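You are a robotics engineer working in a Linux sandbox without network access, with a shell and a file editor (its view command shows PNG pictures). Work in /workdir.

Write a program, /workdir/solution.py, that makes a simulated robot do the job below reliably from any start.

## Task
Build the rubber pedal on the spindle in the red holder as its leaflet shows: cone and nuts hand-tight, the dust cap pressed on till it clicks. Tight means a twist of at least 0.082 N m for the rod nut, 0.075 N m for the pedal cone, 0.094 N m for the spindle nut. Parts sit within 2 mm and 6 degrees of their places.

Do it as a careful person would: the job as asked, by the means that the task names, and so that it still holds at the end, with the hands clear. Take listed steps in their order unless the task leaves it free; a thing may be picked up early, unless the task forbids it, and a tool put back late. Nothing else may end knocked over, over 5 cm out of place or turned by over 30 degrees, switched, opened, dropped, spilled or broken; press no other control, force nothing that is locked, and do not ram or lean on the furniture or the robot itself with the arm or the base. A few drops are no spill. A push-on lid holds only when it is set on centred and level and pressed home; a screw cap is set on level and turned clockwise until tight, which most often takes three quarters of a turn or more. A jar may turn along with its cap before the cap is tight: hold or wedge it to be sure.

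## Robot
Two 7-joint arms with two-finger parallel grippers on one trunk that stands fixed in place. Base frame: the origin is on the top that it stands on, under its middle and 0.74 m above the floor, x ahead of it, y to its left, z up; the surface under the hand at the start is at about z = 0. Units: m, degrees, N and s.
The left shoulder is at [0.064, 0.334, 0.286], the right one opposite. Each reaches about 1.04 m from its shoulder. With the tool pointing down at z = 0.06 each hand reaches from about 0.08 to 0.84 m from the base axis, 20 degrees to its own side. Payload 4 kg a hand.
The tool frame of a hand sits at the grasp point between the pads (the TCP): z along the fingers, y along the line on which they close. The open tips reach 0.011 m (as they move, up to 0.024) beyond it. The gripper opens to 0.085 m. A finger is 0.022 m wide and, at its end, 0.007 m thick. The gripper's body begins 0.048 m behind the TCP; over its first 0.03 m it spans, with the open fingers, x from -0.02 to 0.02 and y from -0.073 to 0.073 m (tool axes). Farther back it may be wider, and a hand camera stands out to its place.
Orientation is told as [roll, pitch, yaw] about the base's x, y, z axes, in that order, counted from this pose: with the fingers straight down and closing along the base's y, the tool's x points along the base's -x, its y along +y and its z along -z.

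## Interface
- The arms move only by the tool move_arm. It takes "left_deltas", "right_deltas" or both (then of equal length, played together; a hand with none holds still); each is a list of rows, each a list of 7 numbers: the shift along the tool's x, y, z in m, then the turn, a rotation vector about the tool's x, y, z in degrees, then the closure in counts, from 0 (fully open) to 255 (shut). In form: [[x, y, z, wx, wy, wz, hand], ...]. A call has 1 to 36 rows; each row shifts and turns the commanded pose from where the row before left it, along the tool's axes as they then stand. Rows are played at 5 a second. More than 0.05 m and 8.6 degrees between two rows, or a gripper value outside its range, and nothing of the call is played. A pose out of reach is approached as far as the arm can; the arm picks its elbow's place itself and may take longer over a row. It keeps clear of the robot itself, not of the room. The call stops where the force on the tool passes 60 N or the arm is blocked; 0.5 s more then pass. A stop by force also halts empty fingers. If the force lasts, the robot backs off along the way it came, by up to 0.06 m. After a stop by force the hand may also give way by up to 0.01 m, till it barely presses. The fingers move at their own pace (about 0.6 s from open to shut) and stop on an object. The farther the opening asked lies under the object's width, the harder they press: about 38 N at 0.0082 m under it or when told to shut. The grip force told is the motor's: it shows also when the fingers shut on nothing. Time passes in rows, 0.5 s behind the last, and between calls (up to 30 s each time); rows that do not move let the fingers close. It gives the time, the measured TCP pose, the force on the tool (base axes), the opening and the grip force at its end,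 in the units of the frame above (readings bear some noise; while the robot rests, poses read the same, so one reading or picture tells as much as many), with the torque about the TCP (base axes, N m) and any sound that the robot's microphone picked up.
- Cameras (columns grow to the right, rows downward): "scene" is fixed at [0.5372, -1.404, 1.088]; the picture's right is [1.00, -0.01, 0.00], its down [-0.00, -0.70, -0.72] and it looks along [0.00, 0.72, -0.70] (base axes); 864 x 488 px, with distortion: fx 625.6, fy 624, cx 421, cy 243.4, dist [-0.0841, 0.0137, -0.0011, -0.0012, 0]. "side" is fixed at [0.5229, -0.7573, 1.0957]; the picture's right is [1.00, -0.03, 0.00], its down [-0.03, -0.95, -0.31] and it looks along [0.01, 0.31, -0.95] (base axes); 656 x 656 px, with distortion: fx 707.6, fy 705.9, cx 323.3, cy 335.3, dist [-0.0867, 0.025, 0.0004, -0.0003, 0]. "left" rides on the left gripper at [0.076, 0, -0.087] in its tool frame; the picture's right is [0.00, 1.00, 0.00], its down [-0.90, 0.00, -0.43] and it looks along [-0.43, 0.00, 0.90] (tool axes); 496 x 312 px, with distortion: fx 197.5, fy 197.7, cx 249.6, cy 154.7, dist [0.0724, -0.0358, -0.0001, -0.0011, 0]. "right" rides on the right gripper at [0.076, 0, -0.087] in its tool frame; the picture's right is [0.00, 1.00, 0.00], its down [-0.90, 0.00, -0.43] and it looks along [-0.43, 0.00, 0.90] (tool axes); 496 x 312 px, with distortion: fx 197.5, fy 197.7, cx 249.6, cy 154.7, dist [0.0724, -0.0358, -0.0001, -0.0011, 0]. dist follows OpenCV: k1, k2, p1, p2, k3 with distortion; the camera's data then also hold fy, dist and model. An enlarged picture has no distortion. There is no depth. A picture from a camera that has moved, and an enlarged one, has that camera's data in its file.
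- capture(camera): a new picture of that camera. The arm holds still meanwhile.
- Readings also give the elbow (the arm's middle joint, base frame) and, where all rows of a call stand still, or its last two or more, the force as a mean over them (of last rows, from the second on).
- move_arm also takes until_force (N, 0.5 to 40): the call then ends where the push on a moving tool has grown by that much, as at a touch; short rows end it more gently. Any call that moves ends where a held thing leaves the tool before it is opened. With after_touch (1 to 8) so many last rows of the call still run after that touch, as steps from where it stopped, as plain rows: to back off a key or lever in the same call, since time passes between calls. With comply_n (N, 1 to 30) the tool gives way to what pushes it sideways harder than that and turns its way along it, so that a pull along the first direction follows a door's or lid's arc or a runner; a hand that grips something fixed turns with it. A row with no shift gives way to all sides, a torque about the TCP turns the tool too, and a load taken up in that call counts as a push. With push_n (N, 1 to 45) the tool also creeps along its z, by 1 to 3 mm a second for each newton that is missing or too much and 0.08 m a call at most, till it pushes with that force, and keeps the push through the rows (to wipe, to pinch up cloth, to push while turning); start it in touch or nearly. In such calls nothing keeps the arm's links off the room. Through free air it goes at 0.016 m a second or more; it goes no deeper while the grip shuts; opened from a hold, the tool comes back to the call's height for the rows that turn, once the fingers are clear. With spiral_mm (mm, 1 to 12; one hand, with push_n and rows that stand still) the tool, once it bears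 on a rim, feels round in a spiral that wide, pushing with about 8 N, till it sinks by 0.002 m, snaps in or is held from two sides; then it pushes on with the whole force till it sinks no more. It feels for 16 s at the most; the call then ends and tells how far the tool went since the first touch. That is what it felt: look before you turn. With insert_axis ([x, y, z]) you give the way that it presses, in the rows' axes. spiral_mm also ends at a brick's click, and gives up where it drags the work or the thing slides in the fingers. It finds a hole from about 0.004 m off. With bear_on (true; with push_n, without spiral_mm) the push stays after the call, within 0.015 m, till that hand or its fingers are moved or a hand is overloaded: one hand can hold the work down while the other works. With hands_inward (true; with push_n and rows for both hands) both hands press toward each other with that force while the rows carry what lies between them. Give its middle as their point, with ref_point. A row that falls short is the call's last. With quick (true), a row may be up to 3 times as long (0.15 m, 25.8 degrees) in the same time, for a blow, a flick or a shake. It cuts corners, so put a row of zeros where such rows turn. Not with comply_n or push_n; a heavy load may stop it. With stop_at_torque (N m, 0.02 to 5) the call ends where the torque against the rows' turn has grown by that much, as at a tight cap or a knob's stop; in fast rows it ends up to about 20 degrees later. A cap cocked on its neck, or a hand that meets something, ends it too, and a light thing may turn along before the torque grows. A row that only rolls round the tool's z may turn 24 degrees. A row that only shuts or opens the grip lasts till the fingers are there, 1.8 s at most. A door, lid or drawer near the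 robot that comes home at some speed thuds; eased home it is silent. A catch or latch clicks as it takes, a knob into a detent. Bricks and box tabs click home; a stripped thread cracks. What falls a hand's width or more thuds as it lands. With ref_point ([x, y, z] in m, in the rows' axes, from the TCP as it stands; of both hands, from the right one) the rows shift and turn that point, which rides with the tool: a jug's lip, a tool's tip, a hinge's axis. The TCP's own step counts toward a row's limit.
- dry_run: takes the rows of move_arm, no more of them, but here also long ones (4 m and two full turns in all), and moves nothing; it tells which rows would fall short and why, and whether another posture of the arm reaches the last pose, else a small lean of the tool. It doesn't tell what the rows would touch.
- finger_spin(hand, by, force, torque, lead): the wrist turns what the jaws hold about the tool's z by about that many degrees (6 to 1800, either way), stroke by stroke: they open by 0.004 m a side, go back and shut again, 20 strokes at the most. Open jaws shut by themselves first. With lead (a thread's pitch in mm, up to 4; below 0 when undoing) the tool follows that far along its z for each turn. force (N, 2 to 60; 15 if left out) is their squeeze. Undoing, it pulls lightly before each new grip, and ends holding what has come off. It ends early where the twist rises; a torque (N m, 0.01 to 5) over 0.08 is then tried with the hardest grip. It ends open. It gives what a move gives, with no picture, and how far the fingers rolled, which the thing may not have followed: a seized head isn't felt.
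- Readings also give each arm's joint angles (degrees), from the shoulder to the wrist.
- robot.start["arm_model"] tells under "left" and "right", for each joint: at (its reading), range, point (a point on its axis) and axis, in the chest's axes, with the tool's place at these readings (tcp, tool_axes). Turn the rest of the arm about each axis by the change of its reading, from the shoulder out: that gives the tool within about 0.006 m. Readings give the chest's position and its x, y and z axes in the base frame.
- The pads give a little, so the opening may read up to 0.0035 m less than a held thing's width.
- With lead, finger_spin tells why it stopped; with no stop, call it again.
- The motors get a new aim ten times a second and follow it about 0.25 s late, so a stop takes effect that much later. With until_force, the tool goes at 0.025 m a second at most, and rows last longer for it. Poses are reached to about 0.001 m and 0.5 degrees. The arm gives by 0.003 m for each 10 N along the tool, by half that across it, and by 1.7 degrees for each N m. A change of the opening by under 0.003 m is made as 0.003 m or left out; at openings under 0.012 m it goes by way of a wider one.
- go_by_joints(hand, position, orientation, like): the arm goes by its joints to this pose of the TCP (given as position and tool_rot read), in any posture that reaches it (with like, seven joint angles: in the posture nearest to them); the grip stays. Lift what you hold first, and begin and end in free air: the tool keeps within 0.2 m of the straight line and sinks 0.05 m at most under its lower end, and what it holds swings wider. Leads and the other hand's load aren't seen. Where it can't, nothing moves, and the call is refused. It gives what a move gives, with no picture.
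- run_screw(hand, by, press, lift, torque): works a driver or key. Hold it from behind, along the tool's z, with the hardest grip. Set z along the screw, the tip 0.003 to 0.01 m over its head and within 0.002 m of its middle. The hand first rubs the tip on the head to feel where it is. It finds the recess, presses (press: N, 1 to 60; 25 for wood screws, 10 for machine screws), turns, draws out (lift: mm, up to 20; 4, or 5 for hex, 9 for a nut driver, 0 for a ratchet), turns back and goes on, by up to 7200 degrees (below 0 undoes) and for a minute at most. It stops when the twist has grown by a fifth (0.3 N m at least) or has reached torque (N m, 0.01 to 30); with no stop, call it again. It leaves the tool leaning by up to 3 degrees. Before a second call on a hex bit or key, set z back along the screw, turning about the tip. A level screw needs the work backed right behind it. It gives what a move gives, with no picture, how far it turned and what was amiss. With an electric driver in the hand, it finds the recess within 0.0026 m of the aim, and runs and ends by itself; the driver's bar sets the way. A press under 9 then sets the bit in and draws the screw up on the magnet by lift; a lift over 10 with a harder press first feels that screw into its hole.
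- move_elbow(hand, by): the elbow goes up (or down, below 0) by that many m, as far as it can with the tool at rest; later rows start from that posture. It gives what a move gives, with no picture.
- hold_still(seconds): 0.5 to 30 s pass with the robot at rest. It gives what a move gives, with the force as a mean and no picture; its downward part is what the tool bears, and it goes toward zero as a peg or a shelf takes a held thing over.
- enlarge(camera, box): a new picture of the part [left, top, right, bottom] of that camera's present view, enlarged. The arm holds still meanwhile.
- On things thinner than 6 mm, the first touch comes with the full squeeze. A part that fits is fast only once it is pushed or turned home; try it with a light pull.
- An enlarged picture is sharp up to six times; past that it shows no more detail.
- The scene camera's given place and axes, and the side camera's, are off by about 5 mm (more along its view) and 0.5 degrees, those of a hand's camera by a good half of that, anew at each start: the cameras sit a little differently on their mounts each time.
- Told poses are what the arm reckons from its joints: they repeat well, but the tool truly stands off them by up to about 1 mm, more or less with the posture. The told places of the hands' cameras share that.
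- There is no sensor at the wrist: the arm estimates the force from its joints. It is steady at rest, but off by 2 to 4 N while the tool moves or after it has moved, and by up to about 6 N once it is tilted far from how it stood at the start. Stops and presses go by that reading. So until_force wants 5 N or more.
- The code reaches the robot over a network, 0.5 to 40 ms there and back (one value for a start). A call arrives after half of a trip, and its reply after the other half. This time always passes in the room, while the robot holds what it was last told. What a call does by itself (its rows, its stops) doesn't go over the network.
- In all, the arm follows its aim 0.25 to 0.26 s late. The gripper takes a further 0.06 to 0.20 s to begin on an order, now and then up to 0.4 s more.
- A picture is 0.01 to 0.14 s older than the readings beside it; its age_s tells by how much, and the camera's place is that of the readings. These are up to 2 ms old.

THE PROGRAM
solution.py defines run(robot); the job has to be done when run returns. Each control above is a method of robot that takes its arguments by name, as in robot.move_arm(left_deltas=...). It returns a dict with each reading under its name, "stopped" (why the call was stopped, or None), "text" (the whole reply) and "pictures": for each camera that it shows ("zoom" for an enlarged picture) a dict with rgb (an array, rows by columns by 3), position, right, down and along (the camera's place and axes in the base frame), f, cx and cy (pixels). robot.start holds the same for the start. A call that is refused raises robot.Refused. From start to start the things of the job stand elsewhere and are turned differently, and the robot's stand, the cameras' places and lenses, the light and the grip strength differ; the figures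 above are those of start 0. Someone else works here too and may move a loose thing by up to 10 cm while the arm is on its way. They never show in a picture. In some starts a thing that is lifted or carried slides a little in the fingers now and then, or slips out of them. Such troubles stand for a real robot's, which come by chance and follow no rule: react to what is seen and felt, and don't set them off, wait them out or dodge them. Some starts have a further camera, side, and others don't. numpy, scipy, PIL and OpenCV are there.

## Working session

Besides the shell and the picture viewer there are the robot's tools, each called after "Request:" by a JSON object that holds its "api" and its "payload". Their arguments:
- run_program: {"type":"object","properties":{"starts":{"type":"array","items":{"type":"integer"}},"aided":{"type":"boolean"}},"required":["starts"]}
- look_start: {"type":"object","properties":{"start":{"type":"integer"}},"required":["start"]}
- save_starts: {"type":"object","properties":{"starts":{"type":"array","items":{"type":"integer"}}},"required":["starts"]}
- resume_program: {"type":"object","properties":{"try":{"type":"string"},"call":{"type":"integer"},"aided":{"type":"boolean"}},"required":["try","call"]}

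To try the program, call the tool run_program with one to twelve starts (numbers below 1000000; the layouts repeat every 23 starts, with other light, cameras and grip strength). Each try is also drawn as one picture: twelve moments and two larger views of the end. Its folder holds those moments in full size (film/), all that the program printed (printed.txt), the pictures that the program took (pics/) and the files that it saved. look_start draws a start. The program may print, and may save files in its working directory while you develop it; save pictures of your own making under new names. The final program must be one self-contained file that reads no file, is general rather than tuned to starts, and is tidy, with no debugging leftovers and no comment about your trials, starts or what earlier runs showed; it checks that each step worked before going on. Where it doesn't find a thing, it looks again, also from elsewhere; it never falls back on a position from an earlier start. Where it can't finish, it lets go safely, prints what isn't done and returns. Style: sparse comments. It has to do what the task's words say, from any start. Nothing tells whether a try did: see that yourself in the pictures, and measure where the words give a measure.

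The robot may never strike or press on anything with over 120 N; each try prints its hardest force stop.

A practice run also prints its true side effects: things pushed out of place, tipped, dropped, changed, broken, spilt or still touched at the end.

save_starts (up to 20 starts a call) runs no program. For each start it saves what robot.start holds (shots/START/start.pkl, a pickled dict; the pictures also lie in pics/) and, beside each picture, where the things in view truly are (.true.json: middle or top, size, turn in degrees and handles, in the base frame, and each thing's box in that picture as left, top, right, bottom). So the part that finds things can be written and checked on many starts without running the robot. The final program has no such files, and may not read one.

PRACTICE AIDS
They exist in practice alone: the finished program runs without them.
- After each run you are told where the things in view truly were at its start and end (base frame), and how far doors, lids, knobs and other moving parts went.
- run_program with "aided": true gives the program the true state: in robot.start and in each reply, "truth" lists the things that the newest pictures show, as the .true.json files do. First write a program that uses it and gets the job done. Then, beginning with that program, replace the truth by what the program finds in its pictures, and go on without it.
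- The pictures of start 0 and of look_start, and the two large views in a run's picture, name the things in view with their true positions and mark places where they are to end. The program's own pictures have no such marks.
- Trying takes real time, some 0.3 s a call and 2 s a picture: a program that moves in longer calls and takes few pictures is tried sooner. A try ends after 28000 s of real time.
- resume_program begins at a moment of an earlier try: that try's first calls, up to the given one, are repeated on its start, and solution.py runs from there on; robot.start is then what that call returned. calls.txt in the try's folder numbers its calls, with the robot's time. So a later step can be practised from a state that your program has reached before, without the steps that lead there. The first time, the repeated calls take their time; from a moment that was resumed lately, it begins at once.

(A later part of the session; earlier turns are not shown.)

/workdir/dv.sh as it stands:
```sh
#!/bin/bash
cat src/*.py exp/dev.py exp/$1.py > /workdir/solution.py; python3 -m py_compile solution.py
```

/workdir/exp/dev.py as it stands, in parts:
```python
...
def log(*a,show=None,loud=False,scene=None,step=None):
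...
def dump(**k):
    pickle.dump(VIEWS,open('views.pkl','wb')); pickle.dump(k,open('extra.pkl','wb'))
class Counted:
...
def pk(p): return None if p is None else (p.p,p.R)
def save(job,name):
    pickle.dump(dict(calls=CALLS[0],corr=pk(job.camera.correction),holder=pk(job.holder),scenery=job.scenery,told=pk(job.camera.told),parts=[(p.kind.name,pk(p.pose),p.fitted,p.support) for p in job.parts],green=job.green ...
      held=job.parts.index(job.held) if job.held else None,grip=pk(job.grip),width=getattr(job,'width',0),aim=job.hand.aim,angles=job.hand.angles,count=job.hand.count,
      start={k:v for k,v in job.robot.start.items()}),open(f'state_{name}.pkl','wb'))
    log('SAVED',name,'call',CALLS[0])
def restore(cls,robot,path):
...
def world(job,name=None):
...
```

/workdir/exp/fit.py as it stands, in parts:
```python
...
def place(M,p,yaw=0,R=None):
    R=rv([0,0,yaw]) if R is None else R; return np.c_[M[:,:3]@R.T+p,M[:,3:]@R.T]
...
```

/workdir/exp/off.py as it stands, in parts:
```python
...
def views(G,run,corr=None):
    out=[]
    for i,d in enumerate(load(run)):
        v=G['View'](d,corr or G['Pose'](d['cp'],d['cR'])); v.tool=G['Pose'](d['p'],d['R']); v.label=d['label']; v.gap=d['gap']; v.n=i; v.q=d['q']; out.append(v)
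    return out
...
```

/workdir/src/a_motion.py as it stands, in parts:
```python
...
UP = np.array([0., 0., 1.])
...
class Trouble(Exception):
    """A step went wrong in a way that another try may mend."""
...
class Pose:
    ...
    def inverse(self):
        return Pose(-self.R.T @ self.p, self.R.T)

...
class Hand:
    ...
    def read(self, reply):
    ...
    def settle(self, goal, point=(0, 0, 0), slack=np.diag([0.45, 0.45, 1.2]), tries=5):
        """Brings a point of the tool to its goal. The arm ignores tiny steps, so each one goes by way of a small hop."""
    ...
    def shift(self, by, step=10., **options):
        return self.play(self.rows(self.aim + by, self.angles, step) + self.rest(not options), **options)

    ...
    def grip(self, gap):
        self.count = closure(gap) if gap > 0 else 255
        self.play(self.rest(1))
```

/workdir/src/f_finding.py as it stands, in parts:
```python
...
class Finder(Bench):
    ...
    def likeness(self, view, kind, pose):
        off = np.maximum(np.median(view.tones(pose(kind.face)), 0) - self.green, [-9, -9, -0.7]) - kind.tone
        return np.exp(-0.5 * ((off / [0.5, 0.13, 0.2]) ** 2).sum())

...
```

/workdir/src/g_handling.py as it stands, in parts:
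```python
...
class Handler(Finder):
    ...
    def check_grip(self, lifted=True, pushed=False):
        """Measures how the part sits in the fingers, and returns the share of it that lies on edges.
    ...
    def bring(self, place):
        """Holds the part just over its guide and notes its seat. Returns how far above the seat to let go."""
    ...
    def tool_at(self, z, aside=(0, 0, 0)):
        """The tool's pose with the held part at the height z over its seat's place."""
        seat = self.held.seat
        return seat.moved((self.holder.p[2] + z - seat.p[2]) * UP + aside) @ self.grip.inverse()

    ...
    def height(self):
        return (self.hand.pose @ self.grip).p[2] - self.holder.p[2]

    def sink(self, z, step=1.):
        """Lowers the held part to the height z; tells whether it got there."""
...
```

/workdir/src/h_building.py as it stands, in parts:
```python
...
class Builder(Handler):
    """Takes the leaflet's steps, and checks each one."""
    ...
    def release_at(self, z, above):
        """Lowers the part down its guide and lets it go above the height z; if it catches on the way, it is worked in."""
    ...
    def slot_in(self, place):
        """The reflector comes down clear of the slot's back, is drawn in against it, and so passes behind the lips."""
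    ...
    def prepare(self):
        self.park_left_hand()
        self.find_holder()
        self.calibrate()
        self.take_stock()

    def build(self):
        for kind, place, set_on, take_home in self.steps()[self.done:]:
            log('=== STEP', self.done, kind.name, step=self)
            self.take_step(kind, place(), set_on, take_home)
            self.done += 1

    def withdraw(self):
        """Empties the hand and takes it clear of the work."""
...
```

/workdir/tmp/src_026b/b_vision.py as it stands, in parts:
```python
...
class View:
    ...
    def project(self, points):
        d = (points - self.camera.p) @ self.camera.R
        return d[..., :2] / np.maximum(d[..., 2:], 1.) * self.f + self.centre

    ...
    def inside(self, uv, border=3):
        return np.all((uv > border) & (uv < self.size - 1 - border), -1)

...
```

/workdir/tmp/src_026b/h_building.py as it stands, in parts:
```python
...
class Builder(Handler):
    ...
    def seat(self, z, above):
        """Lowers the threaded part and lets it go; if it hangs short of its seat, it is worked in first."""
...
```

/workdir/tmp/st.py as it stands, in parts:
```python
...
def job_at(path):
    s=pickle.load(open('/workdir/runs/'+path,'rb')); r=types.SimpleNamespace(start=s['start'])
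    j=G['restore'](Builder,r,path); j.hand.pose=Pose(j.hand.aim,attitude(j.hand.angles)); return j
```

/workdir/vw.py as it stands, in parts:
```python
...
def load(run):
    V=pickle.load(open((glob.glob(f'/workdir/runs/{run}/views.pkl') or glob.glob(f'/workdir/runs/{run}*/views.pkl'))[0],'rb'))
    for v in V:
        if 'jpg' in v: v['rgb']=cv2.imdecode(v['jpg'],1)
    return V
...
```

```bash
cd /workdir; cat src/g_handling.py
```

```text
def grip_for(kind, heading, width, tilt=0., roll=0., room=np.inf):
    """The part's pose in the tool's frame, given the room under the part. Of a tilted pad only the lower corner reaches it."""
    s, c, depth = np.sin(np.radians(tilt)), np.cos(np.radians(tilt)), min(kind.depth, kind.pinch + room - 0.4)
    if depth < 22 * s:
        x, back = depth / (2 * s) - 11, depth / (2 * c)
    else:
        x, back = 0., (depth - 11 * s) / c
    R = attitude([heading, tilt, roll])
    return Pose(kind.pinch * UP - R @ [x, 0, tip_reach(width) - back], R).inverse()


class Place:
    """Where a part goes: its seat, the height at which it meets its guide, and the guide's outline and pose."""

    def __init__(self, seat, entry, outline, guide):
        self.seat, self.entry, self.outline, self.guide = seat, entry, outline, guide


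class Handler(Finder):
    """Picks parts up and brings them over their places."""

    def __init__(self, robot):
        super().__init__(robot)
        self.width = self.shown = 0.

    def sight(self, part):
        """Measures a loose part from above; returns the view if it is there."""
        kind = part.kind
        self.overlook(part.top, 185, without=[part])
        view = self.camera.look(part.pose(kind.hull), 12)
        turns = [a + b for a in (range(0, 360, 90) if kind is BLOCK else [0]) for b in steps(6 * bool(kind.period), 6)]
        outline = self.visible(kind.outline, part.pose, [part])
        pose, share = spot(view, outline, part.pose, 8, [1, 1, 0.3, 0, 0, 3 * bool(kind.period)], turns)
        log('sight', kind.name, pose.p, pose.yaw, share, self.likeness(view, kind, pose), show=(view, outline, pose))
        if share > 0.38 and self.likeness(view, kind, pose) > 0.03:
            part.lay(pose)
            return view
        return None

    def seatings(self, kind, grip, width, seat):
        """The ways to hold the part at its seat: cost, the part's pose, and how far above it the hand must let go."""
        space, options = Space(self.hand, self.obstacles(), width + 6), []
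        for yaw in np.arange(0, 360, kind.period or 15):
            pose = seat @ Pose([0, 0, 0], about_z(yaw))
            tool = pose @ grip.inverse()
            if not (self.hand.reaches(tool, 4) and self.hand.reaches(tool.moved((152 + 0.3 * kind.height - seat.p[2]) * UP), 4)):
                continue
            for above in (0, 2, 4, 6, 9, 12, 15, 18, 22, 26, 30, 35, 40, 45):
                room = space.clearance(tool.moved(above * UP))
                if room > 1.5:
                    twist = abs(self.hand.posture(tool)[2])
                    options.append((2 * above + 3 * max(0, 4 - room) + twist / 15 + max(0, twist - 120) / 3, pose, above))
                    break
        return sorted(options, key=lambda o: o[0])

    def plan_grip(self, part, seat):
        """The best way to take the part: its pose in the tool's frame, and the width between the pads."""
        kind, options = part.kind, []
        rolls = steps(12 * (kind is OUTER_PLATE), 4)
        for (heading, width, awkward), tilt, roll in itertools.product(kind.holds, range(0, 70, 5), rolls):
            grip = grip_for(kind, heading, width, tilt, roll, (part.pose.p - self.holder.p)[2])
            tool = part.pose @ grip.inverse()
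            if self.hand.reaches(tool, 3) and self.hand.reaches(tool.moved(30 * UP), 3):
                twist = abs(self.hand.posture(tool)[2])
                cost = tilt / 2 + 8 * abs(roll) + twist / 20 + max(0, twist - 130) / 3 + awkward
                options.append((cost, grip, width, tool, (heading * bool(kind.period), tilt, roll)))
        best, spaces, seated = (np.inf,), {}, {}
        for cost, grip, width, tool, key in sorted(options, key=lambda o: o[0]):
            if cost >= best[0]:
                break
            if key not in seated:
                seated[key] = min((o[0] for o in self.seatings(kind, grip, width, seat)), default=np.inf)
            cost += seated[key]
            if cost < best[0]:
                space = spaces.setdefault(width, Space(self.hand, self.obstacles([part]), width + 11))
                room = min(space.clearance(tool), 2 * space.clearance(tool.moved(30 * UP)) - 4)
                blind = self.hidden(part.pose(kind.face[::3]), tool(self.camera.mount.p) + 18 * UP, [part]).mean()
                cost += 4 * max(0, 9 - room) + 15 * blind if room > 1 else np.inf
                best = min(best, (cost, grip, width, room), key=lambda o: o[0])
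        if best[0] == np.inf:
            raise Trouble(f'the {kind.name} cannot be reached')
        log('grip', kind.name, best[0], angles_of((part.pose @ best[1].inverse()).R), best[2], 'room', best[3])
        return best[1:3]

    def fetch(self, part, seat):
        """Takes a loose part up, wherever it has got to."""
        for _ in range(5):
            if part.lost:
                self.find_again(part)
            above = self.sight(part)
            if above:
                return self.pick(part, seat, above)
            self.rejected.append((part.kind, part.pose))
            part.lost = True
        raise Trouble(f'the {part.kind.name} was not found again')

    def pick(self, part, seat, above):
        hand, kind = self.hand, part.kind
        grip, width = self.plan_grip(part, seat)
        hand.grip(width + 11)
        lift = (kind.height - kind.pinch + kind.depth + 10) * UP
        self.travel((part.pose @ grip.inverse()).moved(lift))
        view = self.camera.look(part.pose(kind.hull), 5)
        outline = self.visible(kind.outline, part.pose, [part])
        near, share = spot(view, outline, part.pose, 2, [1, 1, 0.3, 0, 0, 2 * bool(kind.period)])
        log('hover', near.p - part.pose.p, share, show=(view, outline, near))
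        if share < 0.3:
            raise Trouble(f'the {kind.name} has been moved')
        start = Pose((near.p + part.pose.p) / 2, near.R)
        part.pose, share = fit_pose([above, view], outline, start, [1, 1, 1, 0, 0, 2 * bool(kind.period)])
        log('both', part.pose.p, part.pose.yaw, share)
        tool = part.pose @ grip.inverse()
        hand.settle(tool.moved(lift), tries=3)
        for _ in range(2):
            if not hand.shift(tool.p - hand.pose.p, 3, until_force=8):
                break
        log('at', tool.inverse()(hand.pose.p))
        if np.linalg.norm(hand.pose.p - tool.p) > 2.2:
            raise Trouble(f'the hand met something on its way to the {kind.name}')
        before = hand.pose
        hand.grip(max(width - 10, 0))
        log('gap', hand.gap, hand.squeeze, hand.force)
        self.width = width
        if not self.holding():
            raise Trouble(f'the {kind.name} was not gripped')
        self.held, self.grip = part, before.inverse() @ part.pose
        self.grip.p[1] -= self.grip(kind.pinch * UP)[1]
        self.check_grip(lifted=False)
        hand.shift((35 if kind is REFLECTOR else 14) * UP, 3)
        self.check_grip()

    def holding(self):
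        return max(self.width - 4.5, 1.2) < self.hand.gap < self.width + 2.5

    def check_grip(self, lifted=True, pushed=False):
        """Measures how the part sits in the fingers, and returns the share of it that lies on edges.

        Once lifted it may have slid along the pads; if pushed, it may have swung about them.
        """
        kind = self.held.kind
        if not self.holding():
            raise Trouble(f'the {kind.name} has slipped out')
        hull = (self.hand.pose @ self.grip)(kind.hull)
        view = self.camera.look(np.vstack([hull, hull - 8 * UP]), 6)
        tool, grip = view.told @ self.camera.told.inverse(), self.grip
        pose, pivot, axes = tool @ grip, kind.pinch * UP, tool.R
        shown = kind.outline if lifted and not pushed else self.visible(kind.outline, pose, [self.held])

        def outline(eye):
            model = shown(eye)
            x, y, z = np.abs(grip(model[:, :3]).T)
            return model[(y < self.hand.gap / 2 - 0.7) | (x > 12) | (z > tip_reach(self.hand.gap))]

        def refined(starts, shifts, spread):
            start, _ = search(view, outline, starts, shifts, 1.5)
            return fit_pose([view], outline, start, spread, pivot, (4, 3, 2.5, 2), axes)

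        if lifted:
            before, long = pose, np.ptp(kind.hull, axis=0).max()
            pose, share = refined([before], np.zeros((1, 3)), [0.3, 0.3, 0.3, 0.5, 0.5, 1])
            swing, play = (16, 3) if long > 60 else (50 * pushed, 0.5)
            slides = [(UP, 0, 0.1)] if pushed else [(UP, 0.3 * kind.height + 2, 0.15), (np.cross(axes[:, 1], UP), 0.3 * long, 0.25)]
            found = [(pose, share, 0.)]
            for (way, far, margin), yaw in itertools.product(slides if pushed or share < 0.85 * self.shown else [], steps(play, 1.5)):
                starts = [before.turned(angle * axes[:, 1] + yaw * UP, before(pivot)) for angle in steps(swing, 2)]
                found.append((*refined(starts, steps(far, 0.4)[:, None] * way, [0.4, 0.4, 0.5, play, play, play + 0.5]), margin))
            pose, share, _ = max(found, key=lambda f: f[1] - f[2])
        else:
            pose, share = refined([pose], lattice(steps(3.5, 0.25), steps(1, 0.25), [0]) @ axes.T, [0.6, 0.6, 0.02, 0.5, 0.3, 1])
            self.shown = max(share, 0.6)
        self.grip = tool.inverse() @ pose
        log('held', self.grip(pivot) - grip(pivot), Rotation.from_matrix(self.grip.R @ grip.R.T).as_rotvec(degrees=True), share, self.hand.gap, '| true', true_offset(self, pose), show=(view, outline, pose))
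        return share

    def bring(self, place):
        """Holds the part just over its guide and notes its seat. Returns how far above the seat to let go."""
        part, kind = self.held, self.held.kind
        options = self.seatings(kind, self.grip, self.width, place.seat)
        if not options:
            raise Trouble(f'the {kind.name} cannot be set on as it is held')
        _, part.seat, above = options[0]
        log('seat', angles_of((part.seat @ self.grip.inverse()).R), above)
        points = place.guide(place.outline(300 * UP)[:, :3])
        self.travel(self.lookout((part.seat @ self.grip.inverse()).R, points))
        view = self.camera.look(points, 5)
        seen, share = spot(view, place.outline, place.guide, 2.5, [1, 1, 0.3, 0, 0, 2 * (kind in (OUTER_PLATE, REFLECTOR))])
        log('target', seen.p - place.guide.p, wrap(seen.yaw - place.guide.yaw), share, show=(view, place.outline, seen))
        if share > 0.4:
            part.seat = seen @ place.guide.inverse() @ part.seat
        self.travel(self.tool_at(place.entry + 6 + 0.3 * kind.height))
        self.check_grip()
        return above

    def tool_at(self, z, aside=(0, 0, 0)):
        """The tool's pose with the held part at the height z over its seat's place."""
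        seat = self.held.seat
        return seat.moved((self.holder.p[2] + z - seat.p[2]) * UP + aside) @ self.grip.inverse()

    def lookout(self, R, points):
        """A pose of the tool from which the camera sees the points past the load, as steeply as may be."""
        space, middle = self.space(), points.mean(0)
        load = self.grip(self.held.kind.hull)
        blind = self.camera.pixel(Pose([0, 0, 0]), np.vstack([load, finger_points(self.hand.gap)]))
        heading = angles_of(R)[0]
        for out, aside, up in sorted(lattice(range(-100, 130, 10), (0, -25, 25, -50, 50), range(125, 290, 15)),
                                     key=lambda o: np.hypot(o[0], o[1]) + o[2] / 4):
            eye = middle + about_z(heading) @ [out, aside, up]
            tool = Pose(eye - R @ self.camera.mount.p, R)
            uv = self.camera.pixel(tool, points[::4])
            if self.sees(tool, points[::4], 0.04) and np.linalg.norm(uv[:, None] - blind, axis=2).min() > 10:
                if self.hand.reaches(tool, 2) and space.clearance(tool) > 15 and space.lowest(tool) > 105:
                    return tool
        raise Trouble('the pedal cannot be seen past the part')

    def height(self):
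        return (self.hand.pose @ self.grip).p[2] - self.holder.p[2]

    def sink(self, z, step=1.):
        """Lowers the held part to the height z; tells whether it got there."""
        for _ in range(4):
            before = self.height()
            stopped = self.hand.shift((z - before) * UP, step, until_force=8)
            log('sink', z, '->', (self.hand.pose @ self.grip).p - self.holder.p, self.hand.force, stopped)
            if not self.holding():
                raise Trouble(f'the {self.held.kind.name} has slipped out')
            if not stopped or before - self.height() < 2 or self.height() < z + 1.5:
                break
        return self.height() < z + 1.8

    def enter(self, z, depth):
        """Threads the part on at the height z, feeling round a little if it stands on the guide's end."""
        hand = self.hand
        hand.settle(self.tool_at(z + 5), self.grip.p)
        log('settled', (hand.pose @ self.grip).p - self.held.seat.p)
        start, angles = hand.aim, hand.angles
        for offset in ((0, 0), (1.5, 0), (-1.5, 0), (0, 1.5), (0, -1.5), (3, 0), (-3, 0)):
            if any(offset):
                hand.play(hand.rows(start + about_z(angles[0]) @ [*offset, 0], angles, 3) + hand.rest(1))
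            if self.sink(z - depth) or self.height() < z - 3:
                return
        raise Trouble(f'the {self.held.kind.name} does not go on')

    def let_go(self):
        self.hand.grip(self.width + 6)
        self.held.pose, self.held = self.hand.pose @ self.grip, None
        self.rise()

    def rise(self):
        """Draws the hand straight up until it is clear of the pedal."""
        tool = self.space().raised(self.hand.pose, 160.)
        self.hand.shift((tool.p[2] - self.hand.pose.p[2]) * UP, 8)

    def put_back(self):
        """Sets the held part down where it was taken."""
        tool = self.held.pose @ self.grip.inverse()
        self.travel(tool.moved(35 * UP))
        self.hand.shift(tool.p - self.hand.pose.p, 2, until_force=8)
        self.let_go()
```

```bash
cd /workdir; cat src/h_building.py src/i_run.py; cat lg.sh vw.py tmp/sub.py tmp/st.py tmp/t39.py
```

```text
THREAD_STARTS = {ROD_NUT: 116., CONE: 117.5, SPINDLE_NUT: 135.8}
TIGHT = {ROD_NUT: 0.082, CONE: 0.075, SPINDLE_NUT: 0.094}


class Builder(Handler):
    """Takes the leaflet's steps, and checks each one."""

    def __init__(self, robot):
        super().__init__(robot)
        self.done = 0

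    def fitted(self, kind):
        return [part.pose for part in self.parts if part.kind is kind and part.fitted]

    def on_spindle(self, z):
        return Place(self.holder.moved(z * UP), SPINDLE_TOP, SPINDLE, self.holder)

    def on_rod(self, side, z):
        plate, out = self.fitted(INNER_PLATE)[0], self.holder.R @ about_z(side)
        rod = max((plate([x, 0, 0]) for x in (-ROD, ROD)), key=lambda foot: foot @ out[:, 0])
        return Place(Pose([*rod[:2], self.holder.p[2] + z], out), 38 + ROD_TOP, ROD_END, Pose(rod, out))

    def in_slot(self, side):
        block = max(self.fitted(BLOCK), key=lambda pose: pose.p @ toward(self.holder.yaw + side))
        return Place(block @ Pose([8.2, 0, 15]), 107, block_top_outline, block)

    def over_rods(self):
        plate = self.fitted(INNER_PLATE)[0]
        return Place(plate.moved(69 * UP), SPINDLE_TOP, rods_outline, plate)

    def steps(self):
        """Each step: the kind of part, what gives its place, what sets it on there, and what takes it home."""
        sides = (0, 180)
        return [(SEAL, lambda: self.on_spindle(30), self.slide_on, self.tamp),
                (RACE, lambda: self.on_spindle(34), self.slide_on, self.tamp),
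                (INNER_PLATE, lambda: self.on_spindle(38), self.slide_on, self.tamp),
                (BARREL, lambda: self.on_spindle(41), self.slide_on, self.tamp),
                *((BLOCK, lambda side=side: self.on_rod(side, 41), self.slide_on, self.tamp) for side in sides),
                *((REFLECTOR, lambda side=side: self.in_slot(side), self.slot_in, self.tamp) for side in sides),
                (OUTER_PLATE, self.over_rods, self.lay_on, self.tamp),
                *((ROD_NUT, lambda side=side: self.on_rod(side, 110), self.start_thread, self.screw_down) for side in sides),
                (CUP, lambda: self.on_spindle(107), self.slide_on, self.tamp),
                (RACE, lambda: self.on_spindle(112.7), self.slide_on, self.tamp),
                (CONE, lambda: self.on_spindle(114.7), self.start_thread, self.screw_down),
                (WASHER, lambda: self.on_spindle(128.2), self.slide_on, self.tamp),
                (SPINDLE_NUT, lambda: self.on_spindle(130.2), self.start_thread, self.screw_down),
                (CAP, lambda: self.on_spindle(112), self.cover, self.snap_on)]

    def release_at(self, z, above):
        """Lowers the part down its guide and lets it go above the height z; if it catches on the way, it is worked in."""
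        hand, part = self.hand, self.held
        if self.height() > z + above + 8:
            self.sink(z + above + 4, 3)
        if not self.sink(z + above - 2 * (above == 0)) and self.height() > z + above + 1.8:
            middle = hand.aim - 2 * UP
            hand.play([row for a in range(0, 721, 45) for row in hand.rows(middle + 1.3 * toward(a), hand.angles, 5)]
                      + hand.rows(middle, hand.angles, 5), until_force=12)
            self.sink(z + above - 2 * (above == 0))
        part.fitted = True
        self.let_go()
        part.pose = part.seat.moved((self.holder.p[2] + z - part.seat.p[2]) * UP)

    def slide_on(self, place):
        above, z = self.bring(place), (place.seat.p - self.holder.p)[2]
        self.enter(place.entry, min(6, place.entry - z - above))
        self.release_at(z, above)

    def slot_in(self, place):
        """The reflector comes down clear of the slot's back, is drawn in against it, and so passes behind the lips."""
        hand = self.hand
        for offset in (0, 0, 0.7, -0.7, 1.3, -1.3):
            above = self.bring(place)
            out, side, _ = place.guide.R.T
            hand.settle(self.tool_at(110.5, 1.8 * out + offset * side), self.grip.p, place.guide.R * [1, 0.25, 1.2], 10)
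            log('settled', place.guide.R.T @ ((hand.pose @ self.grip).p - self.held.seat.p))
            if self.sink(103.5):
                hand.shift(-3.3 * out, 1)
                if self.sink(93) and self.check_grip(pushed=True) > 0.35 and (hand.pose @ self.grip).lean < 9:
                    hand.shift(1.5 * out - 3 * UP, 1)
                    return self.release_at(56, above)
            hand.shift((114 - self.height()) * UP, 3)
            self.check_grip(pushed=True)
        raise Trouble('the reflector does not go in')

    def lay_on(self, place):
        above = self.bring(place)
        self.enter(place.entry, 11)
        self.enter(38 + ROD_TOP, 6)
        self.release_at(107, above)

    def start_thread(self, place):
        start = THREAD_STARTS[self.held.kind]
        self.bring(place)
        self.enter(place.entry, min(6, place.entry - start + 1))
        self.release_at(start, 0)

    def cover(self, place):
        self.bring(place)
        self.hand.heard = ''
        self.enter(place.entry, 16)
        self.enter(118, 5)
        self.release_at(113, 0)

    def press(self, part, gap, force):
        """Pushes on the part's face with the fingertips, this far apart, until it is at its seat or bears the force."""
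        hand, face = self.hand, (part.kind.face[0, 2] + tip_reach(gap)) * UP
        hand.grip(gap)
        space, ahead = Space(hand, self.obstacles([part]), gap), bearing(part.pose.p - hand.shoulder)
        tool = max((Pose(part.pose.p + face, attitude([ahead + side, 0, 0])) for side in sorted(steps(90, 15), key=abs)),
                   key=lambda tool: space.clearance(tool, 4))
        if space.clearance(tool.moved(10 * UP)) < 0.5:
            raise Trouble(f'the {part.kind.name} cannot be pressed home')
        self.travel(tool.moved(10 * UP))
        hand.shift(-(13 + (part.pose.p - part.seat.p)[2] + 0.3 * force) * UP, 1, until_force=force)
        log('press', hand.force, hand.pose.p - tool.p, hand.heard)
        self.rise()

    def tamp(self, part):
        if part.pose.p[2] > part.seat.p[2] + 1:
            self.press(part, 0 if part.kind is REFLECTOR else 11, 12)

    def snap_on(self, part):
        for force in (22, 38, None):
            if 'snap' in self.hand.heard or 'click' in self.hand.heard:
                return
            if force:
                self.press(part, 0, force)
        raise Trouble('the dust cap did not click')

    def straddle(self, part):
        """Sets the upright hand round two flats of the part, with room to roll clockwise. Returns their width."""
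        hand, kind, ahead = self.hand, part.kind, bearing(part.pose.p - self.hand.shoulder)
        heading, width, _ = min(kind.holds, key=lambda hold: 9 * hold[2] + abs(wrap(part.pose.yaw + hold[0] - ahead - 45)))
        tool = part.pose @ grip_for(kind, heading, width).inverse()
        hand.grip(width + 8)
        self.travel(tool.moved(17 * UP))
        hand.settle(tool.moved(14 * UP))
        for _ in range(2):
            if not hand.shift(tool.p - hand.pose.p, 3, until_force=10):
                break
        if hand.pose.p[2] > tool.p[2] + 2.5:
            raise Trouble(f'the hand met something on its way to the {kind.name}')
        return width

    def run_down(self, part):
        """Spins the part down its thread, of 1 mm a turn, until it is snug."""
        hand, turns = self.hand, (part.pose.p - part.seat.p)[2]
        self.straddle(part)
        start, angles, rolled = hand.aim, hand.angles, 0.
        while rolled < 360 * (turns + 4):
            reply = hand.read(self.robot.finger_spin(hand=hand.side, by=720, lead=1., torque=0.05))
            hand.sync()
            log('spin', reply['fingers rolled'], reply['strokes'], reply['stopped'], hand.pose.p - start, hand.angles - angles, hand.gap)
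            rolled += max(reply['fingers rolled'], 90)
            if reply['stopped']:
                break
            hand.play(hand.rows(start - min(rolled / 360, turns) * UP, angles, 3) + hand.rest(1))
        self.rise()

    def tighten(self, part, twist):
        """Rolls the hardest grip slowly clockwise; tells whether the part took that twist."""
        hand, width = self.hand, self.straddle(part)
        hand.grip(0)
        gap, angles = hand.gap, hand.angles
        rows = [row for i in range(1, 37) for row in hand.rows(hand.aim, angles - [2.5 * i, 0, 0], 1)]
        stopped = abs(gap - width) < 1.5 and hand.play(rows, stop_at_torque=twist)
        log('tighten', twist, stopped, hand.angles - angles, 'gap', gap, hand.gap, hand.squeeze, hand.force)
        took = 'torque' in str(stopped) and abs(hand.gap - width) < 2
        hand.grip(width + 8)
        self.rise()
        return took

    def screw_down(self, part):
        self.run_down(part)
        for spare in (1.7, 1.7, 1.45, 1.25):
            self.inspect(part)
            if self.tighten(part, spare * TIGHT[part.kind]):
                return
        raise Trouble(f'the {part.kind.name} does not come tight')

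    def locate(self, part):
        """Measures a part on the pedal, from above and aslant. One that is not there is lost."""
        kind, seat = part.kind, part.seat
        outline = self.visible(rods_outline if kind is INNER_PLATE else kind.outline, seat, [part])
        turning, found = 3 * bool(kind.period), []
        self.hand.grip(85)
        for aslant in ((0, -95, 0), (-60, -60, 0), (60, -60, 0)):
            views = []
            for aside in (vec(0, 0, 0), vec(*aslant)):
                self.overlook(seat.p * [1, 1, 0] + 150 * UP, 130, self.holder.yaw + 45 + aslant[0], self.holder.R @ aside, self.parts)
                views.append(self.camera.look(np.vstack([seat(kind.hull), seat([0, 0, kind.height + 12])]), 6))
            pose, _ = spot(views[0], outline, seat, 3, [1, 1, 0, 0, 0, turning], steps(30 if kind.period == 60 else 2 * turning, 6))
            pose, _ = search(views[1], outline, [pose], lattice([0], [0], np.arange(-3, 14, 0.4)), 1.5)
            pose, share = fit_pose(views, outline, pose, [1, 1, 2, 0, 0, turning])
            off = pose.p - seat.p
            log('inspect', kind.name, off, wrap(pose.yaw - seat.yaw), share, show=(views[0], outline, pose))
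            log('inspect2', show=(views[1], outline, pose))
            if share > 0.42 and np.linalg.norm(off[:2]) < 3.5:
                if off[2] < 3:
                    part.pose = Pose([*pose.p[:2], seat.p[2]], pose.R)
                    return
                found.append(pose)
        if found:
            part.pose = found[-1]
        else:
            part.lost, part.fitted = True, False

    def inspect(self, part):
        self.locate(part)
        if part.lost or part.pose.p[2] > part.seat.p[2] + 1:
            raise Trouble(f'the {part.kind.name} is not at its seat')

    def take_step(self, kind, place, set_on, take_home):
        part = min((part for part in self.parts if part.kind is kind and not part.fitted),
                   key=lambda part: np.linalg.norm(part.pose.p - self.hand.shoulder))
        for tries_left in range(5, -1, -1):
            try:
                if part.fitted:
                    self.locate(part)
                if not part.fitted:
                    if not self.held:
                        self.fetch(part, place.seat)
                    set_on(place)
                take_home(part)
                return self.inspect(part)
            except (Trouble, self.robot.Refused) as trouble:
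                log('TROUBLE', self.done, str(trouble)[:110], loud=True, scene=self)
                if not tries_left:
                    raise
                self.recover()

    def recover(self):
        """Notes where a part has left the fingers, and gets the hand clear."""
        hand, part = self.hand, self.held
        hand.wait()
        hand.sync()
        if part and not self.holding():
            part.pose, self.held = hand.pose @ self.grip, None
            part.fitted = bool(part.seat) and np.linalg.norm((part.pose.p - part.seat.p)[:2]) < 10
            part.lost = not part.fitted
        if not self.held:
            hand.grip(hand.gap + 6)
        self.rise()

    def prepare(self):
        self.park_left_hand()
        self.find_holder()
        self.calibrate()
        self.take_stock()

    def build(self):
        for kind, place, set_on, take_home in self.steps()[self.done:]:
            log('=== STEP', self.done, kind.name, step=self)
            self.take_step(kind, place(), set_on, take_home)
            self.done += 1

    def withdraw(self):
        """Empties the hand and takes it clear of the work."""
        self.recover()
        if self.held:
            self.put_back()
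        self.hand.grip(85)
        inward = -toward(bearing(self.hand.pose.p - self.hand.shoulder))
        self.hand.move(self.space().raised(self.hand.pose.moved(40 * inward), 260.))


def run(robot):
    builder = Builder(robot)
    try:
        builder.prepare()
        builder.build()
        print('The pedal is built.')
    except (Trouble, robot.Refused) as trouble:
        print(f'Stopped: {trouble}. Not done:', ', '.join(step[0].name for step in builder.steps()[builder.done:]))
    with contextlib.suppress(Trouble, robot.Refused):
        builder.withdraw()
#!/bin/bash
# lg.sh RUN [grep-pattern]
grep -v "inspect2\|SAVED" runs/$1*/log.txt | grep -E "${2:-.}" | cut -c1-${W:-170}
import pickle,sys,cv2,numpy as np,glob
def load(run):
    V=pickle.load(open((glob.glob(f'/workdir/runs/{run}/views.pkl') or glob.glob(f'/workdir/runs/{run}*/views.pkl'))[0],'rb'))
    for v in V:
        if 'jpg' in v: v['rgb']=cv2.imdecode(v['jpg'],1)
    return V
def sheet(ims,cols,out='/workdir/tmp/m1.png',scale=1.0,labels=None):
    ims=[cv2.resize(i,None,fx=scale,fy=scale,interpolation=cv2.INTER_AREA if scale<1 else cv2.INTER_CUBIC) for i in ims]
    h=max(i.shape[0] for i in ims); w=max(i.shape[1] for i in ims)
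    M=np.zeros(((len(ims)+cols-1)//cols*h,cols*w,3),np.uint8)
    for k,i in enumerate(ims):
        i=np.ascontiguousarray(i if i.ndim==3 else np.dstack([i]*3))
        if labels: cv2.putText(i,str(labels[k]),(3,13),0,0.45,(255,255,0),1,cv2.LINE_AA)
        M[(k//cols)*h:(k//cols)*h+i.shape[0],(k%cols)*w:(k%cols)*w+i.shape[1]]=i
    cv2.imwrite(out,M[...,::-1])
def drawn(v,gamma=0.8):
    im=np.ascontiguousarray(((v['rgb']/255.)**gamma*255).astype(np.uint8))
    for u in v.get('model',[]):
        if np.abs(u).max()<2000: cv2.circle(im,(int(u[0]*16),int(u[1]*16)),10,(0,255,255),-1,cv2.LINE_AA,4)
    return im
if __name__=='__main__':
    V=load(sys.argv[1])
    if len(sys.argv)==2: print([(i,v['label']) for i,v in enumerate(V)])
    else:
        idx=[i for i in eval(sys.argv[2]) if i<len(V)]; sheet([drawn(V[i]) for i in idx],int(sys.argv[3]),scale=float(sys.argv[4]) if len(sys.argv)>4 else 1,labels=[f"{i} {V[i]['label']}" for i in idx],out=sys.argv[5] if len(sys.argv)>5 else '/workdir/tmp/m1.png')
def sub(f,a,b,n=1):
    f='/workdir/'+f; s=open(f).read(); assert s.count(a)==n,(f,a,s.count(a)); open(f,'w').write(s.replace(a,b))
# offline job from a saved state
from tmp.sv import *
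import os,types
os.makedirs('/tmp/scratch',exist_ok=True); _c=os.getcwd(); os.chdir('/tmp/scratch'); exec(open('/workdir/exp/dev.py').read(),G); os.chdir(_c)
G['log']=lambda *a,**k:print(*[round(x,2) if isinstance(x,float) else x for x in a])
def job_at(path):
    s=pickle.load(open('/workdir/runs/'+path,'rb')); r=types.SimpleNamespace(start=s['start'])
    j=G['restore'](Builder,r,path); j.hand.pose=Pose(j.hand.aim,attitude(j.hand.angles)); return j
from tmp.st import *
res={}
def like(j,v,kind,pose):
    pts=pose(kind.face); pts=pts[~j.hidden(pts,v.camera.p,[p for p in j.parts if not p.fitted])]
    if len(pts)<3: return np.nan,np.zeros(3)
    off=np.maximum(np.median(v.tones(pts),0)-j.green,[-9,-9,-0.7])-kind.tone
    return np.exp(-0.5*((off/[0.5,0.13,0.2])**2).sum()),off
for s in (1,3,6,7,8,11,4,9):
    run=f'026_start{s}'; V=views(G,run); D=load(run); prev=None
    for i,(v,d) in enumerate(zip(V,D)):
        if not v.label.endswith(' inspect'): continue
        step=int(v.label.split()[0]); k=G['KINDS'][v.label.split(' ',1)[1].rsplit(' ',1)[0]]
        j=job_at(f'{run}/state_{step}.pkl'); pose=Pose(*d['pose'])
        a=[like(j,w,k,pose) for w in (v,V[i+1])]
        b=[like(j,w,k,pose) for w in prev] if prev and all(w.inside(w.project(pose(k.face))).all() for w in prev) else []
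        res.setdefault((step,k.name),[]).append((max(x[0] for x in a),max([x[0] for x in b],default=np.nan),a[0][1])); prev=(v,V[i+1])
for k,r in res.items(): print(f'{k[0]:2} {k[1]:12}','there',np.array([x[0] for x in r]),'absent',np.array([x[1] for x in r]),np.median([x[2] for x in r],0))
```

```bash
cd /workdir; cat exp/e15.py; cat > tmp/t40.py <<'EOF'
from tmp.st import *
res={}
for s in (1,3,6,7,8,11,4,9):
    run=f'026_start{s}'; V=views(G,run); D=load(run); prev=None
    for i,(v,d) in enumerate(zip(V,D)):
        if not v.label.endswith(' inspect'): continue
        step=int(v.label.split()[0]); k=G['KINDS'][v.label.split(' ',1)[1].rsplit(' ',1)[0]]
        j=job_at(f'{run}/state_{step}.pkl'); pose=Pose(*d['pose'])
        a=[j.likeness(w,k,pose) for w in (v,V[i+1])]
        b=[j.likeness(w,k,pose) for w in prev] if prev and all(w.inside(w.project(pose(k.face))).all() for w in prev) else []
        res.setdefault((step,k.name),[]).append((max(a),max(b,default=np.nan))); prev=(v,V[i+1])
for k,r in res.items(): print(f'{k[0]:2} {k[1]:12}','there',np.array([x[0] for x in r]),'absent',np.array([x[1] for x in r]))
EOF
./py tmp/t40.py
```

```text
def run(robot):
    import traceback
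    robot=Counted(robot); job=restore(Builder,robot,'026_start1/state_6.pkl'); hand=job.hand
    try:
        kind,place,*_=job.steps()[6]; place=place()
        part=min((p for p in job.parts if p.kind is kind and not p.fitted),key=lambda p:np.linalg.norm(p.pose.p-hand.shoulder))
        job.fetch(part,place.seat); job.bring(place); out,side,_=place.guide.R.T
        for x,y in ((8.2,0),(8.2,3.5),(8.2,0),(11.5,0),(9.2,0),(7.2,0),(8.2,1.2),(8.2,-1.2),(10,0)):
            hand.settle(job.tool_at(112,(x-8.2)*out+y*side),job.grip.p,place.guide.R*[0.4,0.3,1.2],5)
            rel=lambda:place.guide.R.T@((hand.pose@job.grip).p-part.seat.p)+[8.2,0,56]
            log('PROBE',x,y,rel(),hand.force)
            s=hand.shift((94-job.height())*UP,0.6,until_force=5)
            log('  ended',rel(),hand.force,bool(s))
            job.check_grip(pushed=True)
            hand.shift((114-job.height())*UP,3); job.check_grip(); 
    except Exception as e: log('CRASH',traceback.format_exc()); print('CRASH',repr(e)[:100])
    finally: dump(truth=robot.truth,holder=pk(job.holder))
 0 dust seal    there [0.9  0.97 0.99 0.95 0.95 0.94 0.95 0.97] absent [nan nan nan nan nan nan nan nan]
 1 ball race    there [0.59 0.71 0.7  0.76 0.71 0.76 0.66 0.61] absent [0. 0. 0. 0. 0. 0. 0. 0.]
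 2 inner plate  there [0.98 0.98 0.99 0.99 0.98 0.99 0.96 0.98] absent [0. 0. 0. 0. 0. 0. 0. 0.]
 3 barrel       there [0.9  0.99 1.   0.87 0.92 0.89 0.78 0.7 ] absent [0.98 0.99 0.99 0.99 0.98 0.98 0.96 0.98]
 4 tread block  there [0.92 0.92 0.92 0.87 0.89 0.91 0.92 0.92] absent [nan nan nan nan nan nan nan nan]
 5 tread block  there [0.93 0.92 0.9  0.9  0.91 0.84 0.91 0.9 ] absent [nan nan nan nan nan nan nan nan]
 6 reflector    there [0.   0.45 0.5  0.82 0.61 0.61 0.82 0.7 ] absent [nan nan nan nan nan nan nan nan]
 7 reflector    there [0.55 0.47 0.51 0.63 0.6  0.63 0.65 0.5 ] absent [nan nan nan nan nan nan nan nan]
 8 outer plate  there [0.96 0.99 0.95 0.98 0.99 0.98 0.98 0.95] absent [nan nan nan nan nan nan nan nan]
 9 rod nut      there [0.93 1.   0.98 0.9  0.96 0.78 0.86 0.77] absent [0.96 0.99 0.95 0.93 0.98 0.94 0.93 0.95]
10 rod nut      there [0.85 0.98 0.96 0.9  0.85] absent [nan nan nan nan nan]
11 race cup     there [0.64 0.67 0.62 0.88 0.64] absent [nan nan nan nan nan]
12 ball race    there [0.54 0.66 0.62 0.75 0.66] absent [0. 0. 0. 0. 0.]
13 cone         there [0.95 0.94 0.96 0.92 0.95] absent [0.01 0.68 0.47 0.03 0.03]
14 brass washer there [0.95 0.99 0.93 0.93 0.93] absent [0. 0. 0. 0. 0.]
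15 spindle nut  there [0.91 0.94 0.93 0.92 0.95] absent [0.54 0.5  0.53 0.51 0.14]
16 dust cap     there [0.94 0.96 1.   0.98 0.97] absent [0.13 0.14 0.14 0.12 0.12]
```

```bash
cd /workdir; cat > tmp/e1.py <<'EOF'
from tmp.sub import sub
H='src/h_building.py'; Gf='src/g_handling.py'
s=open('/workdir/'+H).read(); a=s.index("    def slot_in"); b=s.index("    def lay_on")
new='''    def slot_in(self, place):
        """The reflector comes down clear of the slot's back, is drawn in against it, and so passes behind the lips."""
        hand, (out, side, _) = self.hand, place.guide.R.T
        for offset in (0, 0, 0.7, -0.7, 1.3, -1.3):
            above = self.bring(place)
            self.line_up(110.5, 0.6 * out + offset * side, slack=place.guide.R * [0.6, 0.25, 1.2], tries=10)
            log('settled', place.guide.R.T @ ((hand.pose @ self.grip).p - self.held.seat.p))
            if self.sink(105.3, force=6):
                hand.shift(-1.6 * out, 1)
                if self.sink(100, force=6) and self.check_grip(pushed=True) > 0.35:
                    log('foot', place.guide.inverse()((hand.pose @ self.grip).p), (hand.pose @ self.grip).lean)
                    if place.guide.inverse()((hand.pose @ self.grip).p)[0] < 11.5:
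                        hand.shift(out - 3 * UP, 1)
                        return self.release_at(56, above)
            hand.shift((114 - self.height()) * UP, 3)
            self.check_grip(pushed=True)
        raise Trouble('the reflector does not go in')

'''
open('/workdir/'+H,'w').write(s[:a]+new+s[b:])
sub(H,"""            if share > 0.42 and np.linalg.norm(off[:2]) < 3.5:
""","""            log('likeness', max(self.likeness(view, kind, pose) for view in views))
            if share > 0.42 and np.linalg.norm(off[:2]) < 3.5 and max(self.likeness(view, kind, pose) for view in views) > 0.17:
""")
sub(Gf,"slides = [(UP, 0, 0.1)] if pushed","slides = [(UP, 0, 0.03)] if pushed")
sub(Gf,"def sink(self, z, step=1.):","def sink(self, z, step=1., force=8):")
sub(Gf,"stopped = self.hand.shift((z - before) * UP, step, until_force=8)","stopped = self.hand.shift((z - before) * UP, step, until_force=force)")
sub(Gf,"""    def enter(self, z, depth):""",'''    def line_up(self, z, aside=(0, 0, 0), **options):
        """Settles the held part at the height z over its seat, and again if it has shifted in the fingers meanwhile."""
        for _ in range(3):
            before = self.grip
            self.hand.settle(self.tool_at(z, aside), before.p, **options)
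            self.check_grip()
            if np.linalg.norm(self.grip.p - before.p) < 0.7:
                return

    def enter(self, z, depth):''')
sub(Gf,"        hand.settle(self.tool_at(z + 5), self.grip.p)\n","        self.line_up(z + 5)\n")
EOF
./py tmp/e1.py; cat > exp/full.py <<'EOF'
RESUME=None; UNTIL=17
def run(robot):
    import traceback
    robot=Counted(robot); job=restore(Builder,robot,RESUME) if RESUME else Builder(robot)
    try:
        try:
            if not RESUME: LABEL[0]='pano'; job.prepare(); log('cal',job.camera.correction.p,job.holder.p,job.holder.yaw)
            every=job.steps; job.steps=lambda:every()[:UNTIL]
            job.build(); print('ALL DONE')
        except (Trouble,robot.Refused) as e: log('GAVE UP',job.done,e,loud=True)
        job.withdraw(); world(job); save(job,'end')
    except Exception as e: log('CRASH',traceback.format_exc()); print('CRASH',repr(e)[:100])
    finally: dump(truth=robot.truth,holder=pk(job.holder))
EOF
sed -i "s/^RESUME=None; UNTIL=17/RESUME='026_start1\/state_6.pkl'; UNTIL=17/" exp/full.py; ./dv.sh full; ls runs | tail -5
```

```text
026_start7
026_start8
026_start9
027_start1
028_start1
```

```bash
cd /workdir; sed -i "s/UNTIL=17/UNTIL=8/" exp/full.py; ./dv.sh full; head -1 exp/full.py
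```

```text
RESUME='026_start1/state_6.pkl'; UNTIL=8
```

Request:
{"api": "resume_program", "payload": {"try": "026_start1", "call": 305, "aided": true}}

```text
start 1: the program ran to its end; ended at 545 s after 94 calls; force stops 0; side effects: none; picture: runs/029_start1/film.png
truly, at the start (base frame, m): dust seal middle [0.433, -0.249, 0.021], turned -61.0 degrees; pedal ball race middle [0.453, -0.285, 0.021], turned -61.0 degrees; inner plate middle [0.554, -0.396, 0.043], turned -134.0 degrees; pedal barrel middle [0.52, -0.225, 0.033], turned 160.0 degrees; tread block middle [0.476, -0.123, 0.033], turned -42.0 degrees; tread block middle [0.525, -0.008, 0.033], turned -139.0 degrees; pedal reflector middle [0.784, -0.333, 0.031], turned -35.0 degrees; pedal reflector middle [0.825, -0.361, 0.031], turned -35.0 degrees; outer plate middle [0.921, -0.482, 0.014], turned -54.0 degrees; race cup middle [0.669, -0.439, 0.005], turned 24.0 degrees; pedal ball race middle [0.473, -0.322, 0.021], turned -61.0 degrees; brass washer middle [0.493, -0.359, 0.02], turned -61.0 degrees; rod nut middle [0.733, -0.394, 0.004], turned -49.0 degrees; rod nut middle [0.592, -0.214, 0.004], turned -95.0 degrees; pedal cone middle [0.656, -0.193, 0.007], turned -68.0 degrees; spindle nut middle [0.709, -0.67, 0.004], turned -121.0 degrees
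truly, at the end (base frame, m): inner plate middle [0.658, -0.318, 0.077], turned -45.0 degrees; pedal barrel middle [0.658, -0.318, 0.074], turned 145.0 degrees; tread block middle [0.679, -0.34, 0.074], turned -46.0 degrees; tread block middle [0.637, -0.298, 0.074], turned 136.0 degrees; pedal reflector middle [0.685, -0.345, 0.081], turned -46.0 degrees; pedal reflector middle [0.632, -0.293, 0.081], turned -44.0 degrees; outer plate middle [0.921, -0.482, 0.014], turned -54.0 degrees; race cup middle [0.669, -0.439, 0.005], turned 24.0 degrees; pedal ball race middle [0.473, -0.322, 0.021], turned -62.0 degrees; brass washer middle [0.493, -0.359, 0.02], turned -62.0 degrees; rod nut middle [0.733, -0.394, 0.004], turned -49.0 degrees; rod nut middle [0.592, -0.214, 0.004], turned -95.0 degrees; pedal cone middle [0.656, -0.193, 0.007], turned -68.0 degrees; spindle nut middle [0.709, -0.67, 0.004], turned -121.0 degrees; pedal dust cap middle [0.639, -0.49, 0.016], turned 72.0 degrees; short peg board middle [0.463, -0.304, 0.012], turned -62.0 degrees
ALL DONE
```

```bash
cd /workdir; W=150 ./lg.sh 029
```

```text
[306]   WORLD inner plate [ 658. -318.   77.] holder [-0.1 -0.5 76.9] yaw -46.00 tilt 0
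[306]   WORLD pedal barrel [ 658. -318.   74.] holder [-0.1 -0.5 73.9] yaw 145.00 tilt 0
[306]   WORLD tread block [ 679. -340.   74.] holder [30.3 -1.2 73.9] yaw -47.00 tilt 0
[306]   WORLD tread block [ 637. -298.   74.] holder [-29.1  -1.2  73.9] yaw 135.00 tilt 0
[306]   WORLD pedal dust cap [ 639. -490.   16.] holder [ 108.  -135.6   15.9] yaw 72.00 tilt 0
[306]   WORLD short peg board [ 463. -304.   12.] holder [-147.9 -128.4   11.9] yaw -62.00 tilt 0
[306] === STEP 6 reflector
[308] sight reflector [ 784.46 -332.25    5.1 ] 145.64 0.89 0.13 #0
[308] grip reflector 43.11 [-34.36   5.     0.  ] 14.70 room 21.43
[311] hover [-0.71  0.47  0.03] 0.87 #1
[311] both [ 784.38 -332.29    5.72] 145.53 0.68
[315] at [-0.24  0.38  0.74]
[316] gap 14.80 28.70 [ 0.  -0.6  0.8]
[317] held [-0.87  0.37  0.  ] [-0.06  0.01  0.29] 0.57 14.80 | true [-0.51  0.23  0.11] tilt 1 dyaw -0.3 #2
[319] held [-0.04  0.06  0.01] [-0.16 -0.47  0.37] 0.68 14.80 | true [-0.58  0.8   0.06] tilt 1 dyaw 0.1 #3
[319] seat [-45.62   5.47   0.26] 18
[321] target [-0.68 -0.76  0.05] -0.31 0.73 #4
[323] held [-0.11  0.   -0.12] [-0.03  0.27  0.13] 0.64 14.80 | true [-0.15  0.75  0.05] tilt 1 dyaw 0.4 #5
[327] held [-0.01 -0.01 -0.02] [ 0.    0.05 -0.07] 0.68 14.80 | true [ 0.38  0.87 -0.2 ] tilt 1 dyaw 0.4 #6
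[327] settled [ 0.51  0.16 54.13]
[328] sink 105.30 -> [ 27.12 -27.89 105.77] [-1.  -1.4  0.2] None
[330] sink 100 -> [ 26.36 -26.53 100.57] [ 0.7 -0.5 -0.2] None
[331] held [-0.09 -0.08 -0.09] [ 0.15  6.01 -0.16] 0.62 14.80 | true [-2.27  0.61  0.29] tilt 1 dyaw 0.3 #7
[331] foot [12.23 -0.19 59.94] 6.26
[333] held [0.09 0.09 0.08] [-0.08 -5.98  0.15] 0.56 14.80 | true [ 0.15  0.27 -0.18] tilt 1 dyaw 0.4 #8
[333] seat [-45.56   5.12   0.21] 18
[335] target [-0.7  -0.77  0.01] -0.13 0.73 #9
[337] held [ 0.   -0.01 -0.01] [ 0.04 -0.05  0.08] 0.68 14.80 | true [-0.62  0.75  0.26] tilt 1 dyaw 0.4 #10
[342] held [ 0.01 -0.02 -0.  ] [0.04 0.01 0.07] 0.65 14.80 | true [ 0.33  0.51 -0.04] tilt 1 dyaw 0.5 #11
[342] settled [ 0.8   0.1  54.21]
[343] sink 105.30 -> [ 26.96 -27.86 105.09] [ 0.3 -0.8 -0.1] None
[345] sink 100 -> [ 25.58 -26.14 100.19] [ 0.7 -0.4 -0.4] None
[346] held [0.16 0.02 0.12] [-0.03 -0.01  0.01] 0.54 14.80 | true [-0.37  0.79  0.01] tilt 1 dyaw 0.5 #12
[346] foot [ 6.96 -0.76 59.11] 0.10
[348] sink 78 -> [ 26.46 -27.38  77.59] [-0.5  0.4  1.7] None
[349] sink 74 -> [ 26.36 -27.08  74.19] [0.2 1.2 1.5] None
[357] inspect reflector [ 0.9  -0.08 -0.69] 0.27 0.79 #13
[357] likeness 0.66
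[358]   WORLD pedal reflector [ 685. -346.   81.] holder [38.8 -1.3 80.9] yaw -46.00 tilt 0
[358] === STEP 7 reflector
[360] sight reflector [ 825.11 -360.85    5.09] 146.32 0.58 0.14 #15
[360] grip reflector 45.21 [-33.68  15.    -0.  ] 14.70 room 21.41
[363] hover [-0.04  0.76  0.01] 0.56 #16
[363] both [ 825.49 -360.53    5.64] 145.43 0.77
[365] at [ 0.25 -0.09 -0.21]
[366] gap 14.80 30.80 [ 0.3 -0.6  1.6]
[367] held [-1.67  0.07 -0.  ] [-0.05  0.01  0.3 ] 0.48 14.80 | true [ 0.5   0.67 -0.83] tilt 1 dyaw -0.2 #17
[369] held [0.06 0.05 0.03] [-0.15  0.07  0.08] 0.75 14.80 | true [ 0.3   0.4  -0.78] tilt 1 dyaw -0.0 #18
[369] seat [-44.56  14.82  -0.09] 15
[371] target [ 0.16 -0.5   0.02] 0.32 0.68 #19
[373] held [ 0.2  -0.04  0.18] [ 0.02 -0.39  0.01] 0.84 14.80 | true [ 0.81  1.05 -0.53] tilt 1 dyaw 0.4 #20
[379] held [ 0.04 -0.02  0.03] [ 0.02 -0.1  -0.04] 0.71 14.80 | true [-0.22  1.03 -0.51] tilt 1 dyaw 0.4 #21
[379] settled [ 0.33 -0.11 54.71]
[380] sink 105.30 -> [-26.75  25.83 105.6 ] [ 0.6 -0.9  1.3] None
[382] sink 100 -> [-25.13  24.81  99.39] [0.7 0.7 2.4] None
[383] held [ 0.    0.   -0.01] [0.03 0.04 0.14] 0.62 14.80 | true [ 0.57  0.17 -0.67] tilt 1 dyaw 0.5 #22
[383] foot [ 6.6  -0.01 58.43] 0.07
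[385] sink 75 -> [-26.17  25.72  75.3 ] [ 1.3 -1.   2.5] None
[386] sink 71 -> [-26.28  25.28  71.2 ] [ 1.7 -0.7  2.7] None
[393] inspect reflector [ 0.2 -0.2 -0.5] 0.73 0.59 #23
[393] likeness 0.57
[399]   WORLD pedal reflector [ 632. -293.   81.] holder [-36.1  -1.2  80.9] yaw -44.00 tilt 0
```

```bash
cd /workdir; sed -i "s/^RESUME=.*/RESUME=None; UNTIL=17/" exp/full.py; ./dv.sh full; head -1 exp/full.py
```

```text
RESUME=None; UNTIL=17
```

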